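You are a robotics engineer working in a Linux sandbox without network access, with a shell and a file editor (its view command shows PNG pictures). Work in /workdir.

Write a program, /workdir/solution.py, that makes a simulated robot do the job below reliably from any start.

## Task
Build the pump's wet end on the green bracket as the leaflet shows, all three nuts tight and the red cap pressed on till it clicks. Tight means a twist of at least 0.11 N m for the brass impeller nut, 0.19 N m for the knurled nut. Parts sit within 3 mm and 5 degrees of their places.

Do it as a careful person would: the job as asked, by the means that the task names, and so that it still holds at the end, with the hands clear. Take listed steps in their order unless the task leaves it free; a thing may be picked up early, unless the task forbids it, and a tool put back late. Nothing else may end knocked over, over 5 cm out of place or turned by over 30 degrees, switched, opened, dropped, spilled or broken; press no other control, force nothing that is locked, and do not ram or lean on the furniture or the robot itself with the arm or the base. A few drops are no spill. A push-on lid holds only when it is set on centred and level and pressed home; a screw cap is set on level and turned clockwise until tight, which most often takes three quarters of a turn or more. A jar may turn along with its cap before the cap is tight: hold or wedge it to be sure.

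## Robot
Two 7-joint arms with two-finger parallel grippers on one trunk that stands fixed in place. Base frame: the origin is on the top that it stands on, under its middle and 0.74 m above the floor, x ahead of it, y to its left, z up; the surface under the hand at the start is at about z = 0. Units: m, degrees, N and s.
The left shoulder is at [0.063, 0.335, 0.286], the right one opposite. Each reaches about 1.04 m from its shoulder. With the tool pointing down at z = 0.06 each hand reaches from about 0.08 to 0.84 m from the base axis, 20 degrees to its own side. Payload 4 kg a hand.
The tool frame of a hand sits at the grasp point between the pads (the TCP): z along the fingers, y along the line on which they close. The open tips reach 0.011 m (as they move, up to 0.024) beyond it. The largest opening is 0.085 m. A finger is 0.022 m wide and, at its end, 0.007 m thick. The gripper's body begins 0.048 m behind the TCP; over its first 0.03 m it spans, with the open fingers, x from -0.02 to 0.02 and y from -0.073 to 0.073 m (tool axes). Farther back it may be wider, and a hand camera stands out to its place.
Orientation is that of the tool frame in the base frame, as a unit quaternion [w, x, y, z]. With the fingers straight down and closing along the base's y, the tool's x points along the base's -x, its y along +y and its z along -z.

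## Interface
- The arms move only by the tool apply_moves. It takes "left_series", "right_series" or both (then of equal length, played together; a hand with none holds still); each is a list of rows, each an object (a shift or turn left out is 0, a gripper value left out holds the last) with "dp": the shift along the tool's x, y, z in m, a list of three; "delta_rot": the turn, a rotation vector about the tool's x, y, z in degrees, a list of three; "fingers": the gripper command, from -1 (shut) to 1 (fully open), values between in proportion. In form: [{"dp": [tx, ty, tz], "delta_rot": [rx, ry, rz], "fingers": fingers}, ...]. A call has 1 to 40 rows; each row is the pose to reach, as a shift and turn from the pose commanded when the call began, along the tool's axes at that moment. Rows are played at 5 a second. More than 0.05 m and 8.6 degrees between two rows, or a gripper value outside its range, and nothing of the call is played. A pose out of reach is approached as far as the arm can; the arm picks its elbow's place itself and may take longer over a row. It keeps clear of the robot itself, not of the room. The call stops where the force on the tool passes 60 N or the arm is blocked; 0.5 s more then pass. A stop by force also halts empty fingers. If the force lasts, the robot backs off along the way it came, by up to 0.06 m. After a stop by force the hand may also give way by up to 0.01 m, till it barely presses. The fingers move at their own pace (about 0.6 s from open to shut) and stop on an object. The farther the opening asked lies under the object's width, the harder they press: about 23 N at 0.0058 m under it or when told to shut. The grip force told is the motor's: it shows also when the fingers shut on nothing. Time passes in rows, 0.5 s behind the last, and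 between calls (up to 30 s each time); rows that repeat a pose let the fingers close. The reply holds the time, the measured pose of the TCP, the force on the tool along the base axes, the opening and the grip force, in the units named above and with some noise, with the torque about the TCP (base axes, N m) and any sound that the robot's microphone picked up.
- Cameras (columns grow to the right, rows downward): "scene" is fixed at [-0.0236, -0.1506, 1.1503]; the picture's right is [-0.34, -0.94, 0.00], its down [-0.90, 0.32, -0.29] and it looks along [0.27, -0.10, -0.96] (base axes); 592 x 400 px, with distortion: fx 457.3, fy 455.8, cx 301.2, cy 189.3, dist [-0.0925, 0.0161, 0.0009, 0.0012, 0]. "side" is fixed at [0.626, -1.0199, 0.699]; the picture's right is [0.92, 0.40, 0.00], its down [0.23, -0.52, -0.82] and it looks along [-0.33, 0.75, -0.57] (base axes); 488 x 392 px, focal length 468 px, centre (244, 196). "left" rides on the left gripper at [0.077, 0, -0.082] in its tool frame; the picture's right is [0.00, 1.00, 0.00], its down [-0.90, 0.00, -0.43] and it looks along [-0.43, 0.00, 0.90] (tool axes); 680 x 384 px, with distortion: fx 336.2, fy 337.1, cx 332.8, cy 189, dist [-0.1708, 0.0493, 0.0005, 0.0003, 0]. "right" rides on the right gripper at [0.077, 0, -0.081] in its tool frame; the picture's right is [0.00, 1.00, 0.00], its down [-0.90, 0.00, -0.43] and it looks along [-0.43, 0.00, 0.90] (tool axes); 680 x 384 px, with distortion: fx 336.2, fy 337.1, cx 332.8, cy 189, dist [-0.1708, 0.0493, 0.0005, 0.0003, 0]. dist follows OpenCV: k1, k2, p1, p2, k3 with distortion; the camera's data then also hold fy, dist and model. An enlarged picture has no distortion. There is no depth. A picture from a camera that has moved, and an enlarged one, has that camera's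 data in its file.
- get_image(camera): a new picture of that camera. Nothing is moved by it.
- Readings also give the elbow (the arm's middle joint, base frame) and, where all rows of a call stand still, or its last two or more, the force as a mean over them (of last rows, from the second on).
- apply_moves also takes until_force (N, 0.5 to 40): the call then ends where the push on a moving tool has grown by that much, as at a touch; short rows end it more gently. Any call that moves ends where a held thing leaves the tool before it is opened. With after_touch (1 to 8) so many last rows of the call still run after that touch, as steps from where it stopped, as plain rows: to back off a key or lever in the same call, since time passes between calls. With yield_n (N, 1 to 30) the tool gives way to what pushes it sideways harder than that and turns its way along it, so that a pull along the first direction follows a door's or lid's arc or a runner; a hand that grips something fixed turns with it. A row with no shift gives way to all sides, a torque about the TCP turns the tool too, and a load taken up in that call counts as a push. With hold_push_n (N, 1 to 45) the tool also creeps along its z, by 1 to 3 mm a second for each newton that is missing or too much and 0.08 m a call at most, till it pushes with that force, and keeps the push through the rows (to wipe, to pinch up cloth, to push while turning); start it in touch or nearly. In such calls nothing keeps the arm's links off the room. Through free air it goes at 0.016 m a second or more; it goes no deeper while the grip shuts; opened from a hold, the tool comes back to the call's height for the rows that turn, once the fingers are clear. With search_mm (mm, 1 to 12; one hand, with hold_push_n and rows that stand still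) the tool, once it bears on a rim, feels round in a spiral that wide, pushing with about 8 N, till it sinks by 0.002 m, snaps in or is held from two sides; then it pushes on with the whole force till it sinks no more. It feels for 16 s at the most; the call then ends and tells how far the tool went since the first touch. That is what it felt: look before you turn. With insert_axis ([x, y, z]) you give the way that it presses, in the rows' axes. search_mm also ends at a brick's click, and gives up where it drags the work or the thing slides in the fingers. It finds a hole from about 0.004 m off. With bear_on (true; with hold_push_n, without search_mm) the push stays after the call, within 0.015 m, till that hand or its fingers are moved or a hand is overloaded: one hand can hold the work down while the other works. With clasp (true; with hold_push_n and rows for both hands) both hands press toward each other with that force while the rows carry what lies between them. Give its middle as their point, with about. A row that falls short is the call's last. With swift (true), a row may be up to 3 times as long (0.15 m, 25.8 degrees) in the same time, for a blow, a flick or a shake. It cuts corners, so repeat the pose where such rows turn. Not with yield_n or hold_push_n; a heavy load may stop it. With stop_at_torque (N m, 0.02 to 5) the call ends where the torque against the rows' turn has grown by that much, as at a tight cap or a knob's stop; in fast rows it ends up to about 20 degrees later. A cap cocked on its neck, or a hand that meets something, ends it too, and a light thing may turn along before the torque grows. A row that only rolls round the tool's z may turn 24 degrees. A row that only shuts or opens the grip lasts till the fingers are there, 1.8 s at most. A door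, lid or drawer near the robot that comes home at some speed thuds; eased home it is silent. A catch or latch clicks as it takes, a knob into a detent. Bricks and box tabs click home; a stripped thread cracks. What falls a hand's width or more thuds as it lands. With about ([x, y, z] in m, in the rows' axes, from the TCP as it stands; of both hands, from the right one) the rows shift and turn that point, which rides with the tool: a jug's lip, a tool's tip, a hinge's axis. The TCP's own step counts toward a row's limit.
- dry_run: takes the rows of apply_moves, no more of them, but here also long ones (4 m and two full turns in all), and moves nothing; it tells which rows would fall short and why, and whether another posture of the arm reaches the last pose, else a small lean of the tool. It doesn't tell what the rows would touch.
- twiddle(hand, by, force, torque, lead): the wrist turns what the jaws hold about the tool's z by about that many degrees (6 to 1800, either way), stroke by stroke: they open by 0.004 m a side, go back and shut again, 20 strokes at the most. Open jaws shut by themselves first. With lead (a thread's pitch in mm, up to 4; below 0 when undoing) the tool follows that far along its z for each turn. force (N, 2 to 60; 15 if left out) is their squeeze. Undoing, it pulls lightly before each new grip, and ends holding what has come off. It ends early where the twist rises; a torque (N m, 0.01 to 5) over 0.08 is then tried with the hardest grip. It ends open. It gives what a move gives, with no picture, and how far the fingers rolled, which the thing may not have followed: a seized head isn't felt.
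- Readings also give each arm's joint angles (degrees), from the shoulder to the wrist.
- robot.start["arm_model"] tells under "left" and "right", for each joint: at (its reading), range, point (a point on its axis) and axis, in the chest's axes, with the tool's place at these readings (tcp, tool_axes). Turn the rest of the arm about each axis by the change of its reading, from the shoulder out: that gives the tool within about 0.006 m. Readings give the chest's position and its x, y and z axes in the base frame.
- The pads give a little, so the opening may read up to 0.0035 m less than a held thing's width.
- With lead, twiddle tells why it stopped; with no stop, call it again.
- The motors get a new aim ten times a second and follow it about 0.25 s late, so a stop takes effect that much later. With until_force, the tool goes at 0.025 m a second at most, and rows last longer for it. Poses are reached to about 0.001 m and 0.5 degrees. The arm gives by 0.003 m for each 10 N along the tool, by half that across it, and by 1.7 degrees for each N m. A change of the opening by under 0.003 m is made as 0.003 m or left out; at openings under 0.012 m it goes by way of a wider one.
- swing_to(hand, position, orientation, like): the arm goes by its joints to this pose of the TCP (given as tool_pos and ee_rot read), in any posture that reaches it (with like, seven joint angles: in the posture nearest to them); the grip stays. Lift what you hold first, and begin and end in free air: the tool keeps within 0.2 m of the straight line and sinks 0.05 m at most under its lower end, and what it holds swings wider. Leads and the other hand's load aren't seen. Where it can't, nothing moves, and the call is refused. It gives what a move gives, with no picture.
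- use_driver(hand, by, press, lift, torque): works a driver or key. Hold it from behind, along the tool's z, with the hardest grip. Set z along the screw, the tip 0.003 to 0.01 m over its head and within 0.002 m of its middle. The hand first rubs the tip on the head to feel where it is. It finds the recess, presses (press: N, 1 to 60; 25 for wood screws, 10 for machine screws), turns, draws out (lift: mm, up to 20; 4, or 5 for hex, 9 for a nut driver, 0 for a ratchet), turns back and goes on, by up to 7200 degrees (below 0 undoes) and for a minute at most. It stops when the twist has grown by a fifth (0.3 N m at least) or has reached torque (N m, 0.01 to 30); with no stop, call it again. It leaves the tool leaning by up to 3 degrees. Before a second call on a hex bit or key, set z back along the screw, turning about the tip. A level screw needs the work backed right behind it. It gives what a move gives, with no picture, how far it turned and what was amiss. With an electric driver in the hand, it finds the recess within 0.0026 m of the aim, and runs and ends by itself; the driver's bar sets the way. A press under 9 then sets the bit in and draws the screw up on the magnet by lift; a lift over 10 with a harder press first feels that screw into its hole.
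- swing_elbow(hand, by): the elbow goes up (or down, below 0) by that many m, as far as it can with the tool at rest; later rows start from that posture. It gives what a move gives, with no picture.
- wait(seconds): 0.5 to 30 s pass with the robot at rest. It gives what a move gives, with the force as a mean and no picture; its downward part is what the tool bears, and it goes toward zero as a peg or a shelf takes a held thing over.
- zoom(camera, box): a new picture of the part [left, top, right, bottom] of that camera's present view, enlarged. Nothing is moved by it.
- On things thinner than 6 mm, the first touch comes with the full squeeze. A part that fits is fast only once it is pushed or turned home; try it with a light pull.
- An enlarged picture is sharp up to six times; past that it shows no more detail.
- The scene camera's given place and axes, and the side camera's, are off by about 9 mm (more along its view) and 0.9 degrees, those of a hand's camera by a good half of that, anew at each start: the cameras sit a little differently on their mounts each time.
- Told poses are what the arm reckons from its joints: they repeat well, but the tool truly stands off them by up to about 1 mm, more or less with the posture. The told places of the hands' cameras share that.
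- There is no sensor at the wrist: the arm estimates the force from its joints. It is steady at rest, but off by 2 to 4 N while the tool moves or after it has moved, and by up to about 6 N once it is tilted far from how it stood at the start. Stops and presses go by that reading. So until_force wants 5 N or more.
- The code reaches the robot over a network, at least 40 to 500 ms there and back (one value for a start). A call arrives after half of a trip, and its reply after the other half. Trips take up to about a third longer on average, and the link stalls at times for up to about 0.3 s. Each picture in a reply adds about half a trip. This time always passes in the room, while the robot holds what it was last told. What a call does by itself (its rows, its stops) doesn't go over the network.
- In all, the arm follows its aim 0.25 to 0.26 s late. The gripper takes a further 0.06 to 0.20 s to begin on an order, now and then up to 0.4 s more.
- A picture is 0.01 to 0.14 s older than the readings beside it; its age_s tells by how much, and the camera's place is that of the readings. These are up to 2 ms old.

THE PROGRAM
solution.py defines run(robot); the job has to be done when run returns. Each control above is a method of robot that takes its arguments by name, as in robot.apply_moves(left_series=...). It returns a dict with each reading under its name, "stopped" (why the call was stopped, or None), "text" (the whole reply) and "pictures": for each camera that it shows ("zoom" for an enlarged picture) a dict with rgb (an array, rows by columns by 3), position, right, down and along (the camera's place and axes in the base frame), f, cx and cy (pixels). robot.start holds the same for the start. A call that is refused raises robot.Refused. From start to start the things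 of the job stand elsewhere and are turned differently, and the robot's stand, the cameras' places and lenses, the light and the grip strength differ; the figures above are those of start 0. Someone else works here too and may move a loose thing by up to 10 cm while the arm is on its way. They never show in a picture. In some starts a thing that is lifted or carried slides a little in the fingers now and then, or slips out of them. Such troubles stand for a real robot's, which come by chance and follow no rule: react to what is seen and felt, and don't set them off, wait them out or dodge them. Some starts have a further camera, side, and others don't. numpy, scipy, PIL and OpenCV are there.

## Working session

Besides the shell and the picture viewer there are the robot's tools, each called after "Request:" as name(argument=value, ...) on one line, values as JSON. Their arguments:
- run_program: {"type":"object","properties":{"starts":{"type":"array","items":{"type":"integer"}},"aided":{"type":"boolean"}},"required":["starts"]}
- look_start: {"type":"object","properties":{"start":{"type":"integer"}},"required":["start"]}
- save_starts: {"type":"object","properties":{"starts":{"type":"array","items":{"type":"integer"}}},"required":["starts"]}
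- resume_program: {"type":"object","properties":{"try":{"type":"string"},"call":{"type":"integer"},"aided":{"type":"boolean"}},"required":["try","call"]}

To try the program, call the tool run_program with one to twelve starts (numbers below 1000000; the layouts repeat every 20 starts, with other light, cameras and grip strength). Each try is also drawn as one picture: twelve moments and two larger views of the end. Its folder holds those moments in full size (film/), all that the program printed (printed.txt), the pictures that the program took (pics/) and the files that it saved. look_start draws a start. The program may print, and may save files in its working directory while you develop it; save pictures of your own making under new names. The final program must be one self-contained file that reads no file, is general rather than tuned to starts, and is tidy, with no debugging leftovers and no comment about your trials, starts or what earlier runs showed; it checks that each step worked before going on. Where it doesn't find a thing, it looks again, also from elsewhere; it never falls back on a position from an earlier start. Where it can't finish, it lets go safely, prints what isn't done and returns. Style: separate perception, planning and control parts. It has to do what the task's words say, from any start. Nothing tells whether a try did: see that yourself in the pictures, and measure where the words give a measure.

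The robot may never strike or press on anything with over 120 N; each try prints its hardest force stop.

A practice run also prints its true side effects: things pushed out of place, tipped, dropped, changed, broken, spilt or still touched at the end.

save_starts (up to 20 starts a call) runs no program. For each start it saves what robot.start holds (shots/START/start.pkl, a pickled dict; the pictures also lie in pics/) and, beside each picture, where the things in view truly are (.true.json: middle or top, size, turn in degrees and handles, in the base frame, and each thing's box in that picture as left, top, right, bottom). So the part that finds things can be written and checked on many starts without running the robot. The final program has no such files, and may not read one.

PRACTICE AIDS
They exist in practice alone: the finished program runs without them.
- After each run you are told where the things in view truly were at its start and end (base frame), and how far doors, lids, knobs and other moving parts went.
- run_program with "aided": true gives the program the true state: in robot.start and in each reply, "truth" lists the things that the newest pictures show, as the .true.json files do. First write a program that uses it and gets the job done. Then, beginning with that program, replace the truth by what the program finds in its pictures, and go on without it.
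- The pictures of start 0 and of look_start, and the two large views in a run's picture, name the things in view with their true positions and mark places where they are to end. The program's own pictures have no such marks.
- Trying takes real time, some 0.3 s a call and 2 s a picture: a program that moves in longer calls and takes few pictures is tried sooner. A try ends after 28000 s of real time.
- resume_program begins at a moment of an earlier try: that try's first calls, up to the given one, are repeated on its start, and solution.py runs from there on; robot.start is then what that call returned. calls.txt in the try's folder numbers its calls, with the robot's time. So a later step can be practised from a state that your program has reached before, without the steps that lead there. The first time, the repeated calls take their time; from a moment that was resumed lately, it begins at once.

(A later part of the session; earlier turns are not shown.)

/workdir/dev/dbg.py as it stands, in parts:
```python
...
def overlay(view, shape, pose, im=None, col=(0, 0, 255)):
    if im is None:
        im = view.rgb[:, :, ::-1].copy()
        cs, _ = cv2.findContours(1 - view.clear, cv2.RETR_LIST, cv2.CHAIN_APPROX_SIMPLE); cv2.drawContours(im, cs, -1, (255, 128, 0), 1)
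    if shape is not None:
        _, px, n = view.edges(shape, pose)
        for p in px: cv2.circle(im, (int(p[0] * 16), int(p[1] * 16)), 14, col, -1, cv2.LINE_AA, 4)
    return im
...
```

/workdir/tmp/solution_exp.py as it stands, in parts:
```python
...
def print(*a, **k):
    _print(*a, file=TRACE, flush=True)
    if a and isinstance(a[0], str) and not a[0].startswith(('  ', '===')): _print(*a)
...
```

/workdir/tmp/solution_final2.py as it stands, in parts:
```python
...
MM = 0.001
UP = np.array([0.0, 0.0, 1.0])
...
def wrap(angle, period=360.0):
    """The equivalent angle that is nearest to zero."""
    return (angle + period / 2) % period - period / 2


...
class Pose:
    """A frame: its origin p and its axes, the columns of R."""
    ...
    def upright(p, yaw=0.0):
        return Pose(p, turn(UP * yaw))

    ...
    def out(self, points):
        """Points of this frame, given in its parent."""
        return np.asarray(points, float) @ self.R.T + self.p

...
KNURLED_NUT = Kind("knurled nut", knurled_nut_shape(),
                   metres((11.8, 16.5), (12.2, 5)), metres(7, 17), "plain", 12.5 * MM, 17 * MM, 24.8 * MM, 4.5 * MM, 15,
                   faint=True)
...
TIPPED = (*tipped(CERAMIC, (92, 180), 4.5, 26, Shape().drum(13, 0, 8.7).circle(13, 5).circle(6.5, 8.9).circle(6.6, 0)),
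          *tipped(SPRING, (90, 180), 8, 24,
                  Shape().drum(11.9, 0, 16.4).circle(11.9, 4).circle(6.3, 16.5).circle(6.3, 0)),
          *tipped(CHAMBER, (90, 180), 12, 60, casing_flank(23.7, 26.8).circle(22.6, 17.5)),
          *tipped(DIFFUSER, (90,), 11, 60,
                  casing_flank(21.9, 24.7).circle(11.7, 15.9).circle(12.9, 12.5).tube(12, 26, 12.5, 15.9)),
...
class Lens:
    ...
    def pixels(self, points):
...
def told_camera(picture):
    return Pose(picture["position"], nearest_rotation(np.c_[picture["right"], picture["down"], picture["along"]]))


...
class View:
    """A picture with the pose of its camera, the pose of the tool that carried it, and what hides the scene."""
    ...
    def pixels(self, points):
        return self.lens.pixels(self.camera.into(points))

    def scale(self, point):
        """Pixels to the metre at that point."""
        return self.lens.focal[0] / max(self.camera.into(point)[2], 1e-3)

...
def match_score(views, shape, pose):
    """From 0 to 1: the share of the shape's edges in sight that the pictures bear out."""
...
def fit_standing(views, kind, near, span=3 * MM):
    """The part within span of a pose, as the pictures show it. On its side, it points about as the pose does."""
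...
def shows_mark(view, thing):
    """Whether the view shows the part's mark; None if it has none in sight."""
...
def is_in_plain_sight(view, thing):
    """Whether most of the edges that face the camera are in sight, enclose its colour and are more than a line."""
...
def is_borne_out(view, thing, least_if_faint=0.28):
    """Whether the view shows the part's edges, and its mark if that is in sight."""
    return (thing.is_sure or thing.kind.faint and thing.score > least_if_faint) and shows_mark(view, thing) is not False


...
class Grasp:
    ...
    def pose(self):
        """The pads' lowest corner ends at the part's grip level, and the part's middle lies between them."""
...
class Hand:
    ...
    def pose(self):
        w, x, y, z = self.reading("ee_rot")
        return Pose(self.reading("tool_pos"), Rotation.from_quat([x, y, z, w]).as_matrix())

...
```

View /workdir/tmp/m416.png

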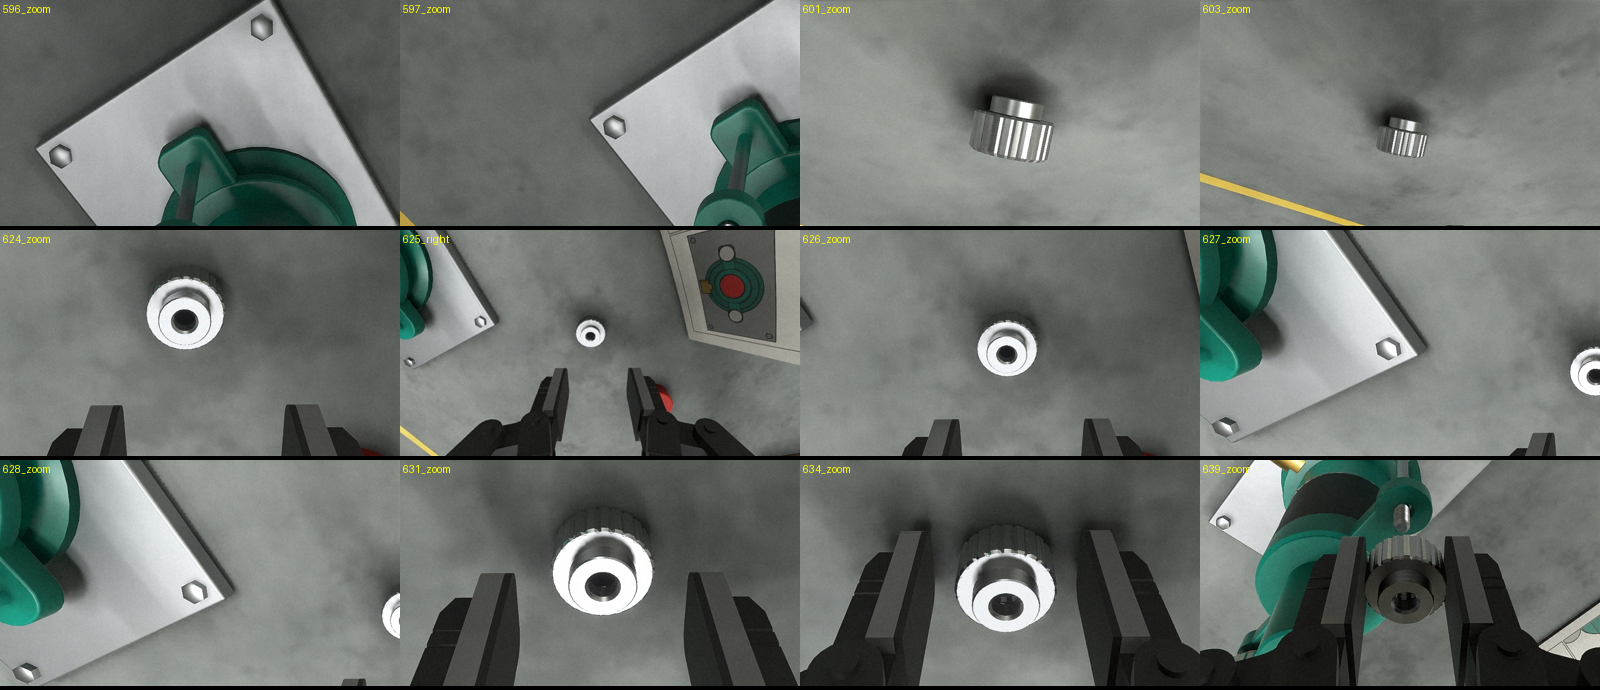

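```bash
cd /workdir && ls dev tmp | head -120 | tr '\n' ' '; sed -n 1,60p dev/dbg.py; sed -n 1,205p src/c_vision.py; grep -n "class Shape" -A135 src/a_geometry.py
```

```text
dev: base.py build.sh cal1.py cal2.py cal2b.py cal3.py cal4.py cal5.py cal6.py cam.py dbg.py e1.py ed.py edge.py foot.py gather.py off.py ov.py p1.py p2.py p3.py p4.py p5.py p5run.py probe.py r1.py r2.py r3.py r4.py s1.py t1.py t2.py t3.py t4.py tr.sh truth.py v1.py w1.py w2.py w3.py  tmp: a.png b.png c.png c1.py c14.npy c14b.npy c14c.npy c2.py c3.py c4.py c5.py chk.py d.py drop.py drop2.py e.py e1.py e2.py e3.py e4.py e5.py e6.py e7.py e8.py e9.py exp.py exp2.py exp3.py fmt.py force.py k1.py k2.py k3.py k4.py k5.py knurl.pkl knut.sh m0.png m12.png m18.png m400.png m416.png m6.png mc.py n1.py n2.py nut.sh o.txt o1.py o2.py o3.py o4.py o5.py o6.py oa.txt ob.txt old.txt p1.py p2.py p3.py p4.py p5.py p5_new.txt p5_old.txt p6.py p7.py p8.py p9.py probe.py prop.pkl res.py s1.py s2.py s3.py s4.py s5.py s6.py 
# ---- dev only ----
import pickle, time, traceback
np.set_printoptions(legacy='1.25', suppress=True, precision=2, linewidth=200)
LOG = []
def overlay(view, shape, pose, im=None, col=(0, 0, 255)):
    if im is None:
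        im = view.rgb[:, :, ::-1].copy()
        cs, _ = cv2.findContours(1 - view.clear, cv2.RETR_LIST, cv2.CHAIN_APPROX_SIMPLE); cv2.drawContours(im, cs, -1, (255, 128, 0), 1)
    if shape is not None:
        _, px, n = view.edges(shape, pose)
        for p in px: cv2.circle(im, (int(p[0] * 16), int(p[1] * 16)), 14, col, -1, cv2.LINE_AA, 4)
    return im
def short(h):
    r = h.link.readings; s = h.side
    return f"t={r['time']} p={h.pose.p*1e3} yaw={h.pose.yaw:.1f} F={r[s+'_force']} Tz={r[s+'_ft_torque'][2]} w={h.width} gf={r[s+'_grip_force']} q={np.round(r[s+'_joint angles']).astype(int).tolist()}"
def extra(reply):
    return {k: v for k, v in reply.items() if not k.startswith(('left_', 'right_', 'chest')) and k not in ('text', 'pictures', 'truth', 'time', 'arm_model') and v is not None}
def pack(tag, view, **more):
    l = view.lens
    if len(LOG) > 350: return
    LOG.append(dict(tag=tag, rgb=view.rgb, focal=l.focal, centre=l.centre, bend=l.bend, camera=(view.camera.p, view.camera.R),
                    tool=(view.tool.p, view.tool.R) if view.tool else None, clear=np.packbits(view.clear), **more))
def save():
    pickle.dump(LOG, open('log.pkl', 'wb'))
# ======================================================================================
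# Perception: pictures, and fitting shapes to their edges
# ======================================================================================

class Lens:
    """Maps points in a camera's frame to pixels."""

    def __init__(self, picture):
        self.focal = np.array([picture["f"], picture.get("fy", picture["f"])], float)
        self.centre = np.array([picture["cx"], picture["cy"]], float) - 0.5
        self.bend = np.array(picture.get("dist", np.zeros(5)), float)
        self.size = np.array(picture["rgb"].shape[1::-1])

    def pixels(self, points):
        depth = np.maximum(points[..., 2], 1e-3)
        x, y = np.clip(points[..., 0] / depth, -3, 3), np.clip(points[..., 1] / depth, -3, 3)
        if self.bend.any():
            k1, k2, p1, p2, k3 = self.bend
            r2 = np.minimum(x * x + y * y, 2.5)
            gain = 1 + r2 * (k1 + r2 * (k2 + r2 * k3))
            x, y = (x * gain + 2 * p1 * x * y + p2 * (r2 + 2 * x * x),
                    y * gain + p1 * (r2 + 2 * y * y) + 2 * p2 * x * y)
        return np.stack([x, y], -1) * self.focal + self.centre

    def holds(self, pixels, border=2):
        return ((pixels >= border) & (pixels <= self.size - 1 - border)).all(-1)


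def told_camera(picture):
    return Pose(picture["position"], nearest_rotation(np.c_[picture["right"], picture["down"], picture["along"]]))


def sample(image, pixels):
    """The image's values at any array of pixel positions."""
    flat = pixels.reshape(-1, 2).astype(np.float32)
    count, width = len(flat), 1024
    flat = np.vstack([flat, np.zeros((width - count % width, 2), np.float32)]).reshape(-1, width, 2)
    values = cv2.remap(image, flat, None, cv2.INTER_LINEAR, borderMode=cv2.BORDER_REPLICATE)
    return values.reshape(-1, *image.shape[2:])[:count].reshape(*pixels.shape[:-1], *image.shape[2:])


def edge_field(tone, floor):
    """Per pixel, the direction of its edge as a doubled angle, of length 1 where the contrast is well over floor."""
    gx, gy = (cv2.Sobel(tone, cv2.CV_32F, *order, ksize=3, scale=1 / 8) for order in ((1, 0), (0, 1)))
    xx, xy, yy = (gx * gx).sum(-1), (gx * gy).sum(-1), (gy * gy).sum(-1)
    return np.dstack([xx - yy, 2 * xy]) / (xx + yy + floor ** 2)[..., None]


class View:
    """A picture with the pose of its camera, the pose of the tool that carried it, and what hides the scene."""

    def __init__(self, picture, camera, tool=None):
        self.rgb, self.lens, self.camera, self.tool = picture["rgb"], Lens(picture), camera, tool
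        self.clear = np.ones(self.rgb.shape[:2], np.uint8)
        self._tones, self._fields = {}, {}

    def pixels(self, points):
        return self.lens.pixels(self.camera.into(points))

    def scale(self, point):
        """Pixels to the metre at that point."""
        return self.lens.focal[0] / max(self.camera.into(point)[2], 1e-3)

    def cover(self, points):
        """Marks the picture as blocked inside the outline of these points."""
        ahead = points[self.camera.into(points)[:, 2] > 0.01]
        if len(ahead) >= 3:
            outline = cv2.convexHull(np.clip(self.pixels(ahead), -20000, 20000).astype(np.int32))
            cv2.fillConvexPoly(self.clear, outline, 0)

    def shows(self, pixels):
        return self.lens.holds(pixels) & (sample(self.clear, pixels) > 0)

    def colours(self, points):
        """The colours of those of the points that are in sight."""
        pixels = self.pixels(points)
        return sample(self.rgb, pixels)[self.shows(pixels)].astype(float)

    def tone(self, blur=1.0):
        """The smoothed picture, its shadows lifted so that edges count alike in light and dark."""
        if blur not in self._tones:
            self._tones[blur] = cv2.GaussianBlur(16 * np.sqrt(self.rgb.astype(np.float32) + 4), (0, 0), blur)
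        return self._tones[blur]

    def field(self, blur=1.0):
        if blur not in self._fields:
            self._fields[blur] = edge_field(self.tone(blur), 3.5 / blur)
        return self._fields[blur]

    def edges(self, shape, pose):
        """The shape's edge points that are in sight: in its own frame, as pixels, and their normals in the picture."""
        points, tangents = shape.edges_seen_from(pose.into(self.camera.p))
        pixels = self.pixels(pose.out(points))
        along = self.pixels(pose.out(points + tangents * 0.1 * MM)) - pixels
        along /= np.linalg.norm(along, axis=1, keepdims=True) + 1e-12
        seen = self.shows(pixels)
        return points[seen], pixels[seen], (along[:, ::-1] * [-1, 1])[seen]

    def agreement(self, pixels, normals, blur=1.0):
        """From 0 to 1: how clearly an edge with each normal runs through each pixel."""
        doubled = np.stack([normals[:, 0] ** 2 - normals[:, 1] ** 2, 2 * normals[:, 0] * normals[:, 1]], -1)
        return np.clip((sample(self.field(blur), pixels) * doubled).sum(-1), 0, 1) ** 3

    def nearest_edges(self, pixels, normals, reach):
        """How far along each normal the likeliest edge lies (pixels), and a weight for it."""
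        steps = np.arange(-np.ceil(reach) - 1.5, np.ceil(reach) + 1.6, 0.5)
        track = pixels[:, None] + normals[:, None] * steps[:, None]
        sideways = (normals[:, ::-1] * [-1, 1])[:, None]
        profile = sum(sample(self.tone(), track + sideways * k) for k in (-1.5, 0, 1.5)) / 3
        slope, steps = np.linalg.norm(profile[:, 2:] - profile[:, :-2], axis=-1), steps[1:-1]
        peak = (slope[:, 1:-1] >= slope[:, :-2]) & (slope[:, 1:-1] > slope[:, 2:])
        worth = peak * slope[:, 1:-1] / (slope[:, 1:-1] + 8) * np.exp(-(steps[1:-1] / reach) ** 2)
        rows, best = np.arange(len(pixels)), worth.argmax(1) + 1
        before, top, after = (slope[rows, best + k] for k in (-1, 0, 1))
        offset = steps[best] + 0.25 * np.clip((before - after) / np.minimum(before - 2 * top + after, -1e-6), -1, 1)
        return offset, (worth.max(1) > 0) * self.agreement(pixels + normals * offset[:, None], normals)


def match_score(views, shape, pose):
    """From 0 to 1: the share of the shape's edges in sight that the pictures bear out."""
    scores = []
    for view in views:
        _, pixels, normals = view.edges(shape, pose)
        slack = max(0.6, 0.2 * MM * view.scale(pose.p))
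        scores.append(np.max([view.agreement(pixels + normals * k * slack, normals) for k in (-1, 0, 1)], axis=0))
    scores = np.concatenate(scores)
    return float(scores.sum() / max(len(scores), 0.3 * len(shape.points) * len(views)))


def best_among(views, shape, poses, shifts, grain):
    """The pose that fits best among the given ones, each tried with all the shifts (parent frame)."""
    best, best_score = None, -1.0
    for pose in poses:
        scores = np.zeros(len(shifts))
        for view in views:
            points, _, normals = view.edges(shape, pose)
            if len(points):
                blur = max(1.0, round(0.6 * grain * view.scale(pose.p)))
                pixels = view.pixels(pose.out(points) + shifts[:, None])
                scores += (view.agreement(pixels, normals, blur) * view.shows(pixels)).mean(1)
        if scores.max() > best_score:
            best, best_score = pose.shifted(shifts[scores.argmax()]), scores.max()
    return best


def best_of(views, shape, pose, shifts, turns=(0.0,), grain=0.5 * MM):
    """The pose that fits best among the given shifts and turns about the shape's own axis."""
    return best_among(views, shape, [pose.nudged([0, 0, 0, 0, 0, angle]) for angle in turns], shifts, grain)


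def shift_grid(span, step, axes=np.eye(3)[:2]):
    """Shifts of up to span along the two axes."""
    ticks = np.arange(-round(span / step), round(span / step) + 1) * step
    return np.stack(np.meshgrid(ticks, ticks), -1).reshape(-1, 2) @ axes


def refine(views, shape, pose, slack, reaches=(1.2, 0.6, 0.4)):
    """Draws the shape onto the nearest edges, looking as far as each reach (mm) in turn.

    slack says how far each of the pose's three shifts (mm) and turns (degrees) may be off; 0 holds one fixed.
    """
    slack = np.array(slack, float)
    free, step = np.flatnonzero(slack), np.zeros(6)
    for reach in reaches:
        pairs = []
        for view in views:
            points, pixels, normals = view.edges(shape, pose.nudged(step))
            if len(points):
                scale = view.scale(pose.p) * MM
                offset, weight = view.nearest_edges(pixels, normals, max(1.5, reach * scale))
                spread = max(0.5, scale * max(0.12, reach / 4))
                pairs.append((view, points, pixels + normals * offset[:, None], normals / spread, weight))
        if not pairs:
            break

        def misses(step):
            moved = pose.nudged(step)
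            return np.concatenate([((v.pixels(moved.out(p)) - goal) * n).sum(1) for v, p, goal, n, _ in pairs])

        weights, miss = np.concatenate([pair[-1] for pair in pairs]), misses(step)
        slopes = np.stack([(misses(step + 0.01 * np.eye(6)[i]) - miss) / 0.01 for i in free], 1)
        change = np.zeros(len(free))
        for _ in range(8):
            trust = 0.25 * weights / (1 + (miss + slopes @ change) ** 2)
            normal = slopes.T @ (slopes * trust[:, None]) + np.diag(slack[free] ** -2)
            change = -np.linalg.solve(normal, slopes.T @ (trust * miss) + step[free] / slack[free] ** 2)
        step[free] += change
    return pose.nudged(step)


def zoom_box(pixels, size, most=6.0):
    """The part of a picture, shaped like the whole, that holds these pixels and is enlarged so many times at most."""
    low, high = pixels.min(0), pixels.max(0)
    half = size / 2 * np.clip(((high - low) / size).max(), 1 / most, 1)
    middle = np.clip((low + high) / 2, half, size - half)
    return [int(round(value)) for value in (*(middle - half), *(middle + half))]


def tile_boxes(size, share=0.58):
    """Four overlapping parts that make up a picture."""
    (w, h), (x, y) = np.round(size * share), size - np.round(size * share)
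    return [[int(left), int(top), int(left + w), int(top + h)] for top in (0, y) for left in (0, x)]


120:class Shape:
121-    """The edges that a thing shows to a camera and the upright tubes that make its body (given in mm)."""
122-
123-    def __init__(self):
124-        self.points, self.tangents = np.zeros((0, 3)), np.zeros((0, 3))
125-        self.flanks, self.tubes = [], []
126-
127-    def _add(self, points, tangents):
128-        self.points = np.vstack([self.points, points * MM])
129-        self.tangents = np.vstack([self.tangents, tangents])
130-        return self
131-
132-    def arc(self, r, z, start, end, at=(0, 0)):
133-        count = int(np.clip(r * 4, 24, 72) * (end - start) / 360)
134-        a = np.radians(start + (np.arange(count) + 0.5) * (end - start) / count)
135-        return self._add(np.c_[at[0] + r * np.cos(a), at[1] + r * np.sin(a), np.full(count, z)],
136-                         np.c_[-np.sin(a), np.cos(a), np.zeros(count)])
137-
138-    def circle(self, r, z, at=(0, 0)):
139-        return self.arc(r, z, 0, 360, at)
140-
141-    def line(self, a, b, count):
142-        a, b = np.array(a, float), np.array(b, float)
143-        share = (np.arange(count)[:, None] + 1) / (count + 1)
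144-        return self._add(a + share * (b - a), np.tile((b - a) / length(b - a), (count, 1)))
145-
146-    def hexagon(self, across_flats, z, count=6):
147-        """A regular hexagon with a corner on the x axis."""
148-        corners = [direction(60 * i) * across_flats / np.sqrt(3) + UP * z for i in range(7)]
149-        for a, b in zip(corners, corners[1:]):
150-            self.line(a, b, count)
151-        return self
152-
153-    def flank(self, r, z0, z1, count, at=(0, 0)):
154-        """The two outlines of an upright cylinder."""
155-        self.flanks.append((np.array(at) * MM, r * MM, np.linspace(z0, z1, count) * MM))
156-        return self
157-
158-    def drum(self, r, z0, z1):
159-        return self.circle(r, z0).circle(r, z1).flank(r, z0 + 1, z1 - 1, int(z1 - z0))
160-
161-    def tube(self, inner, outer, z0, z1, at=(0, 0)):
162-        self.tubes.append(np.array([*at, inner, outer, z0, z1]) * MM)
163-        return self
164-
165-    def among(self, others):
166-        """The same edges, hidden also by other shapes, each given with its upright pose in this one's frame."""
167-        shape = Shape()
168-        shape.points, shape.tangents, shape.flanks = self.points, self.tangents, self.flanks
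169-        shape.tubes = self.tubes + [np.r_[pose.out([*tube[:2], 0])[:2], tube[2:4], tube[4:] + pose.p[2]]
170-                                    for other, pose in others for tube in other.tubes]
171-        return shape
172-
173-    def hides(self, points, eye, margin=0.3 * MM):
174-        """Whether the body stands between each point and the eye."""
175-        ray = eye - points
176-        rise = np.where(np.abs(ray[:, 2]) < 1e-9, 1e-9, ray[:, 2])
177-        flat = ray[:, :2]
178-        hidden = np.zeros(len(points), bool)
179-        for x, y, inner, outer, z0, z1 in self.tubes:
180-            span = np.clip([(z0 + margin - points[:, 2]) / rise, (z1 - margin - points[:, 2]) / rise], 0, 1)
181-            first, last = span.min(0), span.max(0)
182-            start = points[:, :2] - [x, y]
183-            closest = np.clip(-(start * flat).sum(1) / ((flat ** 2).sum(1) + 1e-12), first, last)
184-            near, at_first, at_last = (np.linalg.norm(start + flat * share[:, None], axis=1)
185-                                       for share in (closest, first, last))
186-            in_wall = np.maximum(at_first, at_last) > inner + margin if inner else True
187-            hidden |= (last > first) & (near < outer - margin) & in_wall
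188-        return hidden
189-
190-    def edges_seen_from(self, eye):
191-        points, tangents = [self.points], [self.tangents]
192-        for at, r, heights in self.flanks:
193-            toward = eye[:2] - at
194-            spread = np.degrees(np.arccos(min(1.0, r / max(length(toward), 1e-9))))
195-            for angle in (heading(toward) - spread, heading(toward) + spread):
196-                points.append(np.r_[at, 0] + direction(angle) * r + heights[:, None] * UP)
197-                tangents.append(np.tile(UP, (len(heights), 1)))
198-        points, tangents = np.vstack(points), np.vstack(tangents)
199-        seen = ~self.hides(points, eye)
200-        return points[seen], tangents[seen]
201-
202-
203-class TippedShape:
204-    """A shape that lies in an attitude of its own in an upright frame; an upright tube stands for its body."""
205-
206-    def __init__(self, shape, attitude, radius, height):
207-        self.shape, self.attitude, self.points = shape, attitude, attitude.out(shape.points)
208-        self.tubes = [np.array([0, 0, 0, radius, 0, height])]
209-
210-    def edges_seen_from(self, eye):
211-        points, tangents = self.shape.edges_seen_from(self.attitude.into(eye))
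212-        return self.attitude.out(points), tangents @ self.attitude.R.T
```

```bash
cd /workdir && cat dev/off.py | head -50; cat > tmp/q1.py <<'P'
import sys, json, glob
import numpy as np
from PIL import Image
exec(open('/workdir/tmp/lib.py').read())
def load(run, n):
    f = glob.glob(f'/workdir/runs/{run}/pics/{n}_*.json')[0]
    d = json.load(open(f)); d['rgb'] = np.array(Image.open(f[:-4] + 'png').convert('RGB'))
    return View(d, told_camera(d))
def ground(view, px, z):
    r = view.camera.R @ np.r_[(np.array(px) - view.lens.centre) / view.lens.focal, 1]
    return (view.camera.p + r * (z - view.camera.p[2]) / r[2]) * [1, 1, 0]
if __name__ == '__main__':
  for n, px in ((601, (360, 220)), (603, (343, 232)), (624, (313, 135)), (626, (350, 195)), (631, (343, 190))):
    v = load('067_start416', n); p = ground(v, px, 0.011)
    print(n, v.rgb.shape, p, v.camera.p)
    for kind in [KNURLED_NUT] + [k for k in TIPPED if k.part is KNURLED_NUT]:
        for by in (range(0, 360, 90) if kind.lies else (0,)):
            f = fit_standing([v], kind, Pose.upright(p, by), 8 * MM)
            print('   ', round(kind.attitude.tilt), (f.pose.p * 1e3).round(1), round(wrap(f.pose.yaw)), round(f.score, 2), 'mark', shows_mark(v, f), kind.mark and round(match_score([v], kind.mark, f.pose), 2), 'plain', is_in_plain_sight(v, f), 'borne', is_borne_out(v, f))
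P
cat src/[a-z]_*.py dev/dbg.py > tmp/lib.py; python tmp/q1.py
```

```text
exec(open('/workdir/dev/ov.py').read())
class FakeRobot:
    Refused=RuntimeError
    def __init__(s,start): s.start=start
def offline(folder,i):
    n=int(folder.split('start')[1])%20
    f=[f for f in glob.glob('/workdir/shots/*/start.pkl') if int(f.split('/')[-2])%20==n][0]
    job=Job(FakeRobot(pickle.load(open(f,'rb')))); S=pickle.load(open(f'/workdir/runs/{folder}/state{i}.pkl','rb')); K=KINDS
    r = job.room; r.bracket, r.leaflet = Pose(*S['bracket']), Pose(*S['leaflet']); r.cartons.update(S.get('cartons', {}))
    r.loose[:] = [Thing(K[n], Pose(*p), *s) for n, p, *s in S['loose']]; r.built[:] = [Thing(K[n], Pose(*p)) for n, p, *s in S['built']]
    for s, h in job.crew.hands.items():
        d = S['hands'][s]; h.told_mount, h.mount_error, h.aim, h.opening = Pose(*d['told_mount']), Pose(*d['mount_error']), Pose(*d['aim']), d['opening']
        h.bracket = d['bracket'] and Pose(*d['bracket'])
    for s, h in job.crew.hands.items(): h.arm.parking = plan_parking(h.arm, r, job.crew.other(h).arm)
    for s, h in job.crew.hands.items():
        o = job.crew.other(h).arm; h.arm.neighbour = o.skeleton(o.elbow(o.posture(o.parking)), o.parking)
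    job.crew.active = S['active'] and job.crew.hands[S['active']]
    return job

FOLDERS={}
for f in sorted(glob.glob('/workdir/runs/0[12]*/state0.pkl')): FOLDERS[int(f.split('/')[-2].split('start')[1])%20]=f.split('/')[-2]
601 (385, 680, 3) [ 0.28 -0.14  0.  ] [ 0.36 -0.06  0.11]
    0 [ 281.3 -138.2    0.1] 2 0.2 mark None None plain True borne False
    90 [ 280.5 -139.6    0.2] 42 0.31 mark None 0.0 plain True borne True
    90 [ 280.5 -139.6    0.2] 42 0.31 mark None 0.0 plain True borne True
    90 [ 281.3 -138.9    0.3] -138 0.25 mark False 0.1 plain True borne False
    90 [ 279.8 -140.3    0.3] -138 0.26 mark False 0.06 plain True borne False
    180 [ 274.8 -143.8   -0.1] 0 0.22 mark False 0.14 plain True borne False
603 (385, 680, 3) [ 0.28 -0.14  0.  ] [ 0.36 -0.06  0.11]
    0 [ 279.6 -139.4   -0. ] 13 0.24 mark None None plain True borne False
    90 [ 283.2 -137.8   -0. ] 39 0.35 mark None 0.0 plain True borne True
    90 [ 283.  -137.5    0. ] 43 0.33 mark None 0.0 plain True borne True
    90 [ 284.8 -136.4    0. ] -142 0.3 mark False 0.11 plain True borne False
    90 [ 284.6 -136.1   -0.2] -137 0.29 mark True 0.14 plain True borne True
    180 [ 274.8 -143.8   -0.1] 0 0.23 mark False 0.14 plain True borne False
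624 (385, 680, 3) [ 0.45 -0.03  0.  ] [0.48 0.03 0.16]
    0 [454.4 -26.6   0.4] 5 0.68 mark None None plain True borne True
    90 [454.9 -26.7   0.1] 39 0.25 mark None 0.59 plain True borne False
    90 [454.3 -26.5  -0.2] 86 0.27 mark None 0.6 plain True borne False
    90 [452.  -29.2   0.1] -138 0.2 mark True 0.27 plain True borne False
    90 [452.6 -27.9   0.2] -70 0.21 mark False 0.06 plain True borne False
    180 [453.7 -28.4   0.9] 0 0.89 mark True 0.83 plain True borne True
626 (385, 680, 3) [ 0.45 -0.03  0.  ] [0.48 0.03 0.16]
    0 [454.4 -26.6   0.2] 5 0.69 mark None None plain True borne True
    90 [454.9 -26.7   0. ] 38 0.28 mark None 0.59 plain True borne False
    90 [454.2 -26.5  -0.3] 86 0.3 mark None 0.6 plain True borne True
    90 [452.7 -28.1   0.1] -148 0.22 mark True 0.22 plain True borne False
    90 [453.1 -29.3   0.2] -81 0.23 mark True 0.22 plain True borne False
    180 [453.7 -28.4   0.8] 0 0.86 mark True 0.78 plain True borne True
631 (385, 680, 3) [ 0.45 -0.03  0.  ] [0.48 0.04 0.13]
    0 [454.4 -26.3   0.3] 5 0.68 mark None None plain True borne True
    90 [456.  -32.5   0. ] 40 0.2 mark None 0.0 plain True borne False
    90 [454.8 -25.8  -0.6] 64 0.27 mark None 0.52 plain True borne False
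    90 [452.1 -30.7   0. ] -143 0.16 mark True 0.25 plain True borne False
    90 [452.5 -31.   -0.5] -113 0.22 mark True 0.25 plain True borne False
    180 [453.4 -28.7   1.4] 0 0.81 mark True 0.72 plain True borne True
```

```bash
cd /workdir && sed -n 113,192p src/e_planning.py; sed -n 344,560p src/e_planning.py
```

```text
class Room:
    """What stands on the bench."""

    def __init__(self, arms):
        self.bracket, self.leaflet = None, None
        self.cartons = dict.fromkeys((1, -1), CARTON_CORNER[0])  # how far to each side of the leaflet there are none
        self.loose = []
        self.built = []
        self.upset = set()  # the kinds of which a part may have fallen over
        self.misses = []    # the grasps that came to nothing
        self.robot = [*ROBOT_STAND, *((*arm.shoulder[:2], 0.06, 0.36) for arm in arms)]
        for arm in arms:
            arm.wall_gap = self.wall_gap

    def wall_gap(self, points):
        if self.leaflet is None:
            return np.ones(np.shape(points)[:-1])
        return LEAFLET_SIZE[1] / 2 - self.leaflet.into(points)[..., 1]

    def known(self, kind=None):
        """The loose parts, of one kind or of any, about which there is no doubt."""
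        return [thing for thing in self.loose if thing.is_sure and kind in (None, thing.kind.part)]

    def misses_at(self, thing):
        return [miss for miss in self.misses if length(miss.thing.pose.p - thing.pose.p) < 0.015]

    def unbuilt(self, kind):
        return sum(step.kind is kind for step in STEPS) - sum(thing.kind is kind for thing in self.built)

    def possible(self):
        """The kinds that can still be on the bench, in all the ways that they may lie there."""
        return [kind for kind in PARTS + TIPPED
                if self.unbuilt(kind.part) and (kind in PARTS or kind.part in self.upset)]

    def resting_pose(self, pose, eye):
        """Where a part rests that an eye sees in this pose on the bench: there, or up on the bracket's plate."""
        raised = pose.shifted((eye - pose.p) * PLATE_TOP / eye[2])
        return raised if box_gaps(self.bracket.into([raised.p]), *PLATE)[0] < 3 * MM else pose

    def pillars(self, without=None):
        """The obstacles that count as upright cylinders, as rows of x, y, radius and top."""
        rows = list(self.robot)
        for thing in [Thing(BRACKET, self.bracket)] + self.built + self.loose:
            if thing is not without:
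                rows += [(*thing.pose.out([x, y, 0])[:2], max(radius, THINNEST), thing.pose.p[2] + top)
                         for x, y, radius, top in thing.kind.pillars]
        return np.array(rows)

    def gaps(self, points, pillars, plate_counts=True):
        """For each point, the distance to the furniture, to the bracket's plate and to these pillars."""
        x, y, radius, top = np.transpose(pillars)
        beside = np.hypot(points[:, :1] - x, points[:, 1:2] - y) - radius
        to_pillars = np.maximum(beside, points[:, 2:] - top).min(1, initial=0.15)
        to_plate = box_gaps(self.bracket.into(points), *PLATE) if plate_counts else to_pillars
        x, y, z = self.leaflet.into(points).T
        _, back, height = LEAFLET_RISE
        over_face = (z * back - (y - LEAFLET_FOOT[1]) * height) / length(LEAFLET_RISE)
        past_its_end = np.abs(x) - LEAFLET_SIZE[0] / 2
        to_leaflet = np.max([past_its_end, LEAFLET_FOOT[1] - y, over_face, z - height], axis=0) - 5 * MM
        along_wall = np.minimum(self.cartons[1] - x, self.cartons[-1] + x)
        to_cartons = np.max([along_wall, CARTON_CORNER[1] - y, z - CARTON_CORNER[2]], axis=0)
        to_stand = box_gaps(points, *STAND_PLATE)
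        return np.min([to_pillars, to_stand, to_plate, to_leaflet, to_cartons, self.wall_gap(points)], axis=0)

    def clearance(self, points, without=None):
        """The least distance from these points to anything on the bench, but for one thing and what it rests on."""
        pillars = self.pillars(without)
        near = np.linalg.norm(pillars[:, :2] - points.mean(0)[:2], axis=1) - pillars[:, 2] < 0.35
        return float(self.gaps(points, pillars[near], not without or without.footing.p[2] < PLATE_TOP / 2).min())

    def free_cells(self, margin=0.0):
        """Places all over the bench, up to a margin from its edges, where a part can stand."""
        cells = self.leaflet.out(box_points((margin - 0.64, margin - 0.7, 0), (0.64 - margin, 0.06, 0), 0.04)[::2])
        return cells[self.gaps(cells + UP * 0.005, self.robot) > 0.005]

    def in_sight(self, eye, cells):
        """Which cells neither the furniture nor the robot's own stand hides from an eye."""
        rays = cells[:, None] + (eye - cells)[:, None] * np.linspace(0.04, 0.7, 10)[:, None]
        return (self.gaps(rays.reshape(-1, 3), self.robot).reshape(len(cells), -1) > 0).all(1)

@dataclass(frozen=True, eq=False)
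class Grasp:
    thing: Thing
    side: str
    yaw: float
    lean: float
    cost: float = 0.0
    suits: bool = True  # whether the part can be fitted as it is held
    skew: float = 0.0   # how far the fingers are turned from its flats, or from its axis if it lies or is propped

    @property
    def is_rough(self):
        """Whether it takes a part that lies on its side aslant or by its ends, which will do to move it elsewhere."""
        return self.thing.kind.lies and self.skew != 0

    @property
    def width(self):
        """How much room the part takes between the fingers."""
        kind = self.thing.kind
        if self.is_rough:
            return 2 * np.abs(kind.attitude.out(kind.part.hull) @ direction(self.skew + 90)).max()
        return kind.grip_width

    @property
    def opening(self):
        return self.width + 12 * MM

    @property
    def pose(self):
        """The pads' lowest corner ends at the part's grip level, and the part's middle lies between them."""
        kind, tool = self.thing.kind, Pose.tool([0, 0, 0], self.yaw, self.lean)
        if self.thing.is_propped:
            tips = self.thing.pose.out(UP * max(kind.grip_level, 4 * MM))
            return tool.shifted(tips - tool.out(UP * tip_reach(self.width)))
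        low_side = -1 if self.lean > 0 else 1
        if not self.lean:
            inward = FINGER_WIDTH / 2
        else:
            inward = 20 * MM if abs(self.lean) == kind.lean else 9 * MM * np.tan(np.radians(45 - abs(self.lean)))
        corner = self.thing.pose.p - direction(self.yaw) * low_side * inward + UP * kind.grip_level
        return tool.shifted(corner - tool.out([low_side * FINGER_WIDTH / 2, 0, tip_reach(self.width)]))

    @property
    def hover(self):
        return self.pose.shifted(UP * HOVER)

    @property
    def part_in_hand(self):
        """The pose of the part in the tool frame."""
        return self.pose.inverse() @ self.thing.pose @ self.thing.kind.attitude

    @property
    def toil(self):
        """What is left to do after it, before the part can be fitted."""
        if self.suits:
            return 0
        righting, _ = plan_righting(self.part_in_hand)[0]
        return 60 + abs(self.lean) / 2 + abs(self.skew) + 2 * righting + TOIL_OF_ONE_TURN * self.is_rough

    def has_caught(self, width):
        """Whether fingers that have shut to this width hold the part."""
        return width > 7 * MM if self.is_rough else abs(width - self.width) <= 4 * MM

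    def likeness(self, other):
        """What it adds to this grasp's cost that the other one has failed."""
        if other.side != self.side or length(other.thing.pose.p - self.thing.pose.p) > 0.015:
            return 0
        return 3 + 7 * (other.lean == self.lean) + 15 * (abs(wrap(other.yaw - self.yaw)) < 40)

    def adjusted(self, thing):
        """The same grasp on the part as it has now been seen."""
        squared = (thing.kind.flats or thing.kind.lies) and not thing.is_propped
        return replace(self, thing=thing, yaw=self.yaw + squared * wrap(thing.pose.yaw + self.skew - self.yaw, 60))


def suits_fitting(arm, room, kind, lean):
    """Whether an arm can fit a part that it holds with this lean."""
    if kind is not kind.part or abs(lean) != kind.lean:
        return False
    if not lean:
        return True
    seated = Thing(kind, room.bracket @ next(step.seat for step in STEPS if step.kind is kind))
    poses = [Grasp(seated, "", room.bracket.yaw + yaw, lean).pose for yaw in (90, 270)]
    return any(min(arm.slack(pose), arm.slack(pose.shifted(UP * 0.12))) > 6 for pose in poses)


def plan_righting(part):
    """For a part with this pose in the tool frame: the leans at which to set it down, best first, each with a price.

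    It is stood upright, or nearly so, if the hand can lean that far; else on its side, or at worst on its head.
    Held by its ends, it can only be laid down as it was.
    """
    if abs(part.R[1, 2]) > 0.7:
        return [(70, 0.0)]
    upright, choices = np.degrees(np.arctan2(part.R[0, 2], -part.R[2, 2])), []
    for (tilt, price), most in product(((0, 0), (90, 70), (-90, 70), (180, 140)), LEANS_OVER):
        wanted = wrap(upright + tilt)
        lean = float(np.clip(wanted, LEAN_UNDER, most))
        choices.append((price + 2 * abs(wanted - lean), lean))
    return sorted(set(choices))[:3]


def grasp_angles(thing):
    """The yaws and leans at which a part may be taken, each with its skew. A propped one is taken along its axis."""
    kind = thing.kind
    if thing.is_propped:
        angles = [(heading(thing.pose.R[:, 2] * sign) + by, thing.pose.tilt * sign + more, 1 + abs(by) + 2 * abs(more))
                  for sign, by, more in product((1, -1), (0, -20, 20), (0, -8, 8))]
        angles += [(yaw, 0, 60) for yaw in range(0, 360, 20)]
        return [(yaw, lean, skew) for yaw, lean, skew in angles if LEAN_UNDER <= lean <= max(LEANS_OVER)]
    is_small = kind.part.radius <= IMPELLER.radius
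    step, period = (18 if is_small else 180, 180) if kind.lies else (20, 60) if kind.flats else (15, 15)
    leans = (0, 12, -12, 20, -20, 30, -30, 40) if kind is kind.part else (0, -12, -20, -28, LEAN_UNDER, 20, *LEANS_OVER)
    return [(thing.pose.yaw + by, lean, wrap(by, period)) for lean, by in product(leans, range(0, 360, step))]


def plan_grasps(arms, room, thing, most_toil=np.inf):
    """The ways to take a part. They cost the toil that is left before it can be fitted, and any lack of room."""
    misses = room.misses_at(thing)
    for (side, arm), (yaw, lean, skew) in product(arms.items(), grasp_angles(thing)):
        grasp = Grasp(thing, side, yaw, lean, suits=not skew and suits_fitting(arm, room, thing.kind, lean), skew=skew)
        toil = grasp.toil
        slack = min(arm.slack(grasp.pose), arm.slack(grasp.hover)) if toil <= most_toil else -np.inf
        if slack < LEAST_SLACK:
            continue
        points = grasp.pose.out(hand_points(round(grasp.opening / MM)))
        gap = min(room.clearance(points + UP * HOVER * share, thing) for share in (0, 0.5, 1))
        if gap > 0:
            doubt = sum(10 + grasp.likeness(miss) for miss in misses)
            strain = 2 * max(0, 8 - slack) + 20 * max(0, -slack) + 0.06 * abs(arm.polar(grasp.pose)[3] - 180)
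            yield replace(grasp, cost=toil + doubt + strain + 500 * MM / (gap + 4 * MM))


@lru_cache(maxsize=None)
def least_toil(kind):
    """The toil that is left after the best grasp of a part that rests in this way."""
    thing = Thing(kind, Pose())
    return min(Grasp(thing, "", yaw, lean, suits=kind is kind.part, skew=skew).toil
               for yaw, lean, skew in grasp_angles(thing))


def plan_set_downs(arms, side, room, held, body, lean, spare):
    """Poses of the tool at this lean that set the held part down, best first.

    Where it then rests, it can be taken again at no more than the spare cost over the least.
    """
    arm, height = arms[side], -Pose.tool([0, 0, 0], 0, lean).out(body)[:, 2].min()
    cells = room.free_cells(0.1)
    free = room.gaps(cells + UP * 3 * MM, room.pillars()) - held.kind.radius
    costs = 1 / np.clip(free, 0.01, 0.08) + 25 * np.linalg.norm(cells - room.bracket.p, axis=1)
    for i in np.argsort(costs):
        span = (cells[i] - arm.shoulder)[:2]
        if free[i] <= 0.025 or not 0.3 < length(span) < 0.66:
            continue
        for yaw in sorted(range(45, 316, 15), key=lambda yaw: abs(yaw - 180)):
            tool = Pose.tool([0, 0, 0], heading(span) + yaw, lean)
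            pose = tool.shifted(cells[i] - tool.out(held.pose.p)).at_height(height)
            if min(arm.slack(pose), arm.slack(pose.shifted(UP * HOVER))) > 5 and room.clearance(pose.out(body)) > 0.018:
                thing = at_rest(held.kind, pose @ held.pose)
                least = least_toil(thing.kind)
                if any(grasp.cost < least + spare for grasp in plan_grasps(arms, room, thing, least + spare / 4)):
                    yield pose
                elif thing.kind.lies:
                    continue
                break


def at_rest(kind, pose):
    """What becomes of a part that is let go in this pose, just over the bench."""
    ways_to_rest = [kind] + [other for other in TIPPED if other.part is kind]
    rest = min(ways_to_rest, key=lambda other: abs(other.attitude.tilt - pose.tilt))
    yaw = pose.yaw if rest is kind else heading(pose.R[:, 2])
    return Thing(rest, Pose.upright(pose.out(UP * rest.waist) * [1, 1, 0], yaw))


def tool_over(held, seat, yaw):
    """The tool's pose, at about that yaw, that holds a part upright on a seat and turned to fit it."""
    tool = Pose.tool([0, 0, 0], yaw)
    part = tool @ held.pose
    if part.tilt > 1.5 and held.kind not in NUTS:
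        hinge = np.cross(part.R[:, 2], UP)
        tool = Pose(R=turn(hinge / length(hinge) * part.tilt)) @ tool
    if held.kind in (IMPELLER, COVER):
        tool = Pose(R=turn(UP * wrap(seat.yaw - (tool @ held.pose).yaw, held.kind.period))) @ tool
    return tool.shifted(seat.p - (tool @ held.pose).p)


def plan_fitting_yaw(arm, held, seat, bracket):
    """The tool's yaw for fitting a part, clear of the studs and with the wrist near its middle.

    An upright hand closes across the line of the studs; one that leans has to lean square to that line.
    """
    middle = 260 if held.kind in NUTS else 180

    def cost(yaw):
        pose = tool_over(held, seat.at_height(0.15), yaw)
        across = 0 if held.kind in (COVER, CAP, *NUTS) else abs(wrap(pose.yaw - bracket.yaw, 180))
        slack = min(arm.slack(pose), arm.slack(tool_over(held, seat, yaw)))
        return max(across, 10) + 0.25 * abs(arm.polar(pose)[3] - middle) + 20 * max(0, 8 - slack)
    return min(bracket.yaw + (np.array([90, 270]) if held.kind.lean else np.arange(0, 360, 10)), key=cost)
```

```bash
cd /workdir && cat > tmp/q2.py <<'P'
exec(open('/workdir/tmp/q1.py').read().split("if __name__")[0])
kind = [k for k in TIPPED if k.part is KNURLED_NUT][0]
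ims = []
for n, px in ((601, (360, 220)), (603, (343, 232))):
    v = load('067_start416', n); p = ground(v, px, 0.011)
    for by in (45, 225):
        f = fit_standing([v], kind, Pose.upright(p, by), 8 * MM)
        im = overlay(v, kind.shape, f.pose); im = overlay(v, kind.mark, f.pose, im, (0, 255, 0))
        c = v.pixels(f.pose.out(UP * 0.012)).astype(int); r = int(v.scale(f.pose.p) * 0.02)
        ims.append(cv2.resize(im[c[1]-r:c[1]+r, c[0]-r:c[0]+r], (400, 400), interpolation=cv2.INTER_CUBIC))
cv2.imwrite('/workdir/tmp/a.png', np.hstack(ims))
P
python tmp/q2.py; cat tmp/k5.py | head -60; python - <<'P'
import pickle
d=pickle.load(open('/workdir/tmp/knurl.pkl','rb')); print(type(d), len(d)); print(d[0].keys() if isinstance(d[0],dict) else [type(x) for x in d[0]])
P
```

```text
exec(open('/workdir/dev/ov.py').read())
import time
D=pickle.load(open('/workdir/tmp/knurl.pkl','rb'))
def trial(name,fit,span):
    S=[]; t0=time.time()
    for e in D:
        v=unpack(e); g=Pose(*e['guesses'][0][1])
        f=fit([v],KNURLED_NUT,Pose.upright(g.p,g.yaw),span*MM)
        S.append(f.score if is_in_plain_sight(v,f) else np.nan)
    S=np.array(S); real=np.array([e['real'] for e in D])
    r=np.sort(S[real&~np.isnan(S)]); f=np.sort(S[~real&~np.isnan(S)])[::-1]
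    print(name,span,'real low',r[:12].round(2),'median',np.median(r).round(2),len(r),'| false high',f[:8].round(2),len(f),round(time.time()-t0),flush=True)
def mk(fine_mm,reach,dturn):
    def fit(views, kind, near, span):
        grain, pose = max(0.4 * MM, span / 12, 0.7 / views[0].scale(near.p)), near
        pose = best_of(views, kind.shape, pose, shift_grid(span, grain), grain=grain)
        turns = np.arange(0, kind.period, min(4.0, kind.period / 6))
        pose = best_of(views, kind.shape, pose, shift_grid(3 * grain, grain), turns, grain)
        fine=max(fine_mm*MM,0.7/views[0].scale(near.p))
        pose = best_of(views, kind.shape, pose, shift_grid(reach*grain, fine), np.arange(-7.5,7.5,dturn), fine)
        pose = refine(views, kind.shape, pose, [2, 2, 0.7, 0, 0, 4 if kind.period else 0])
        return Thing(kind, pose, match_score(views, kind.shape, pose))
    return fit
for span in (8,12):
    trial('old',fit_standing,span)
    trial('fine .4 2 2.5',mk(.4,2,2.5),span)
    trial('fine .3 2 2.5',mk(.3,2,2.5),span)
    trial('fine .3 3 1.9',mk(.3,3,1.875),span)
<class 'list'> 245
dict_keys(['tag', 'rgb', 'focal', 'centre', 'bend', 'camera', 'tool', 'clear', 'guesses', 'kind', 'lie', 'pose', 'score', 'real', 'false', 'run'])
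```

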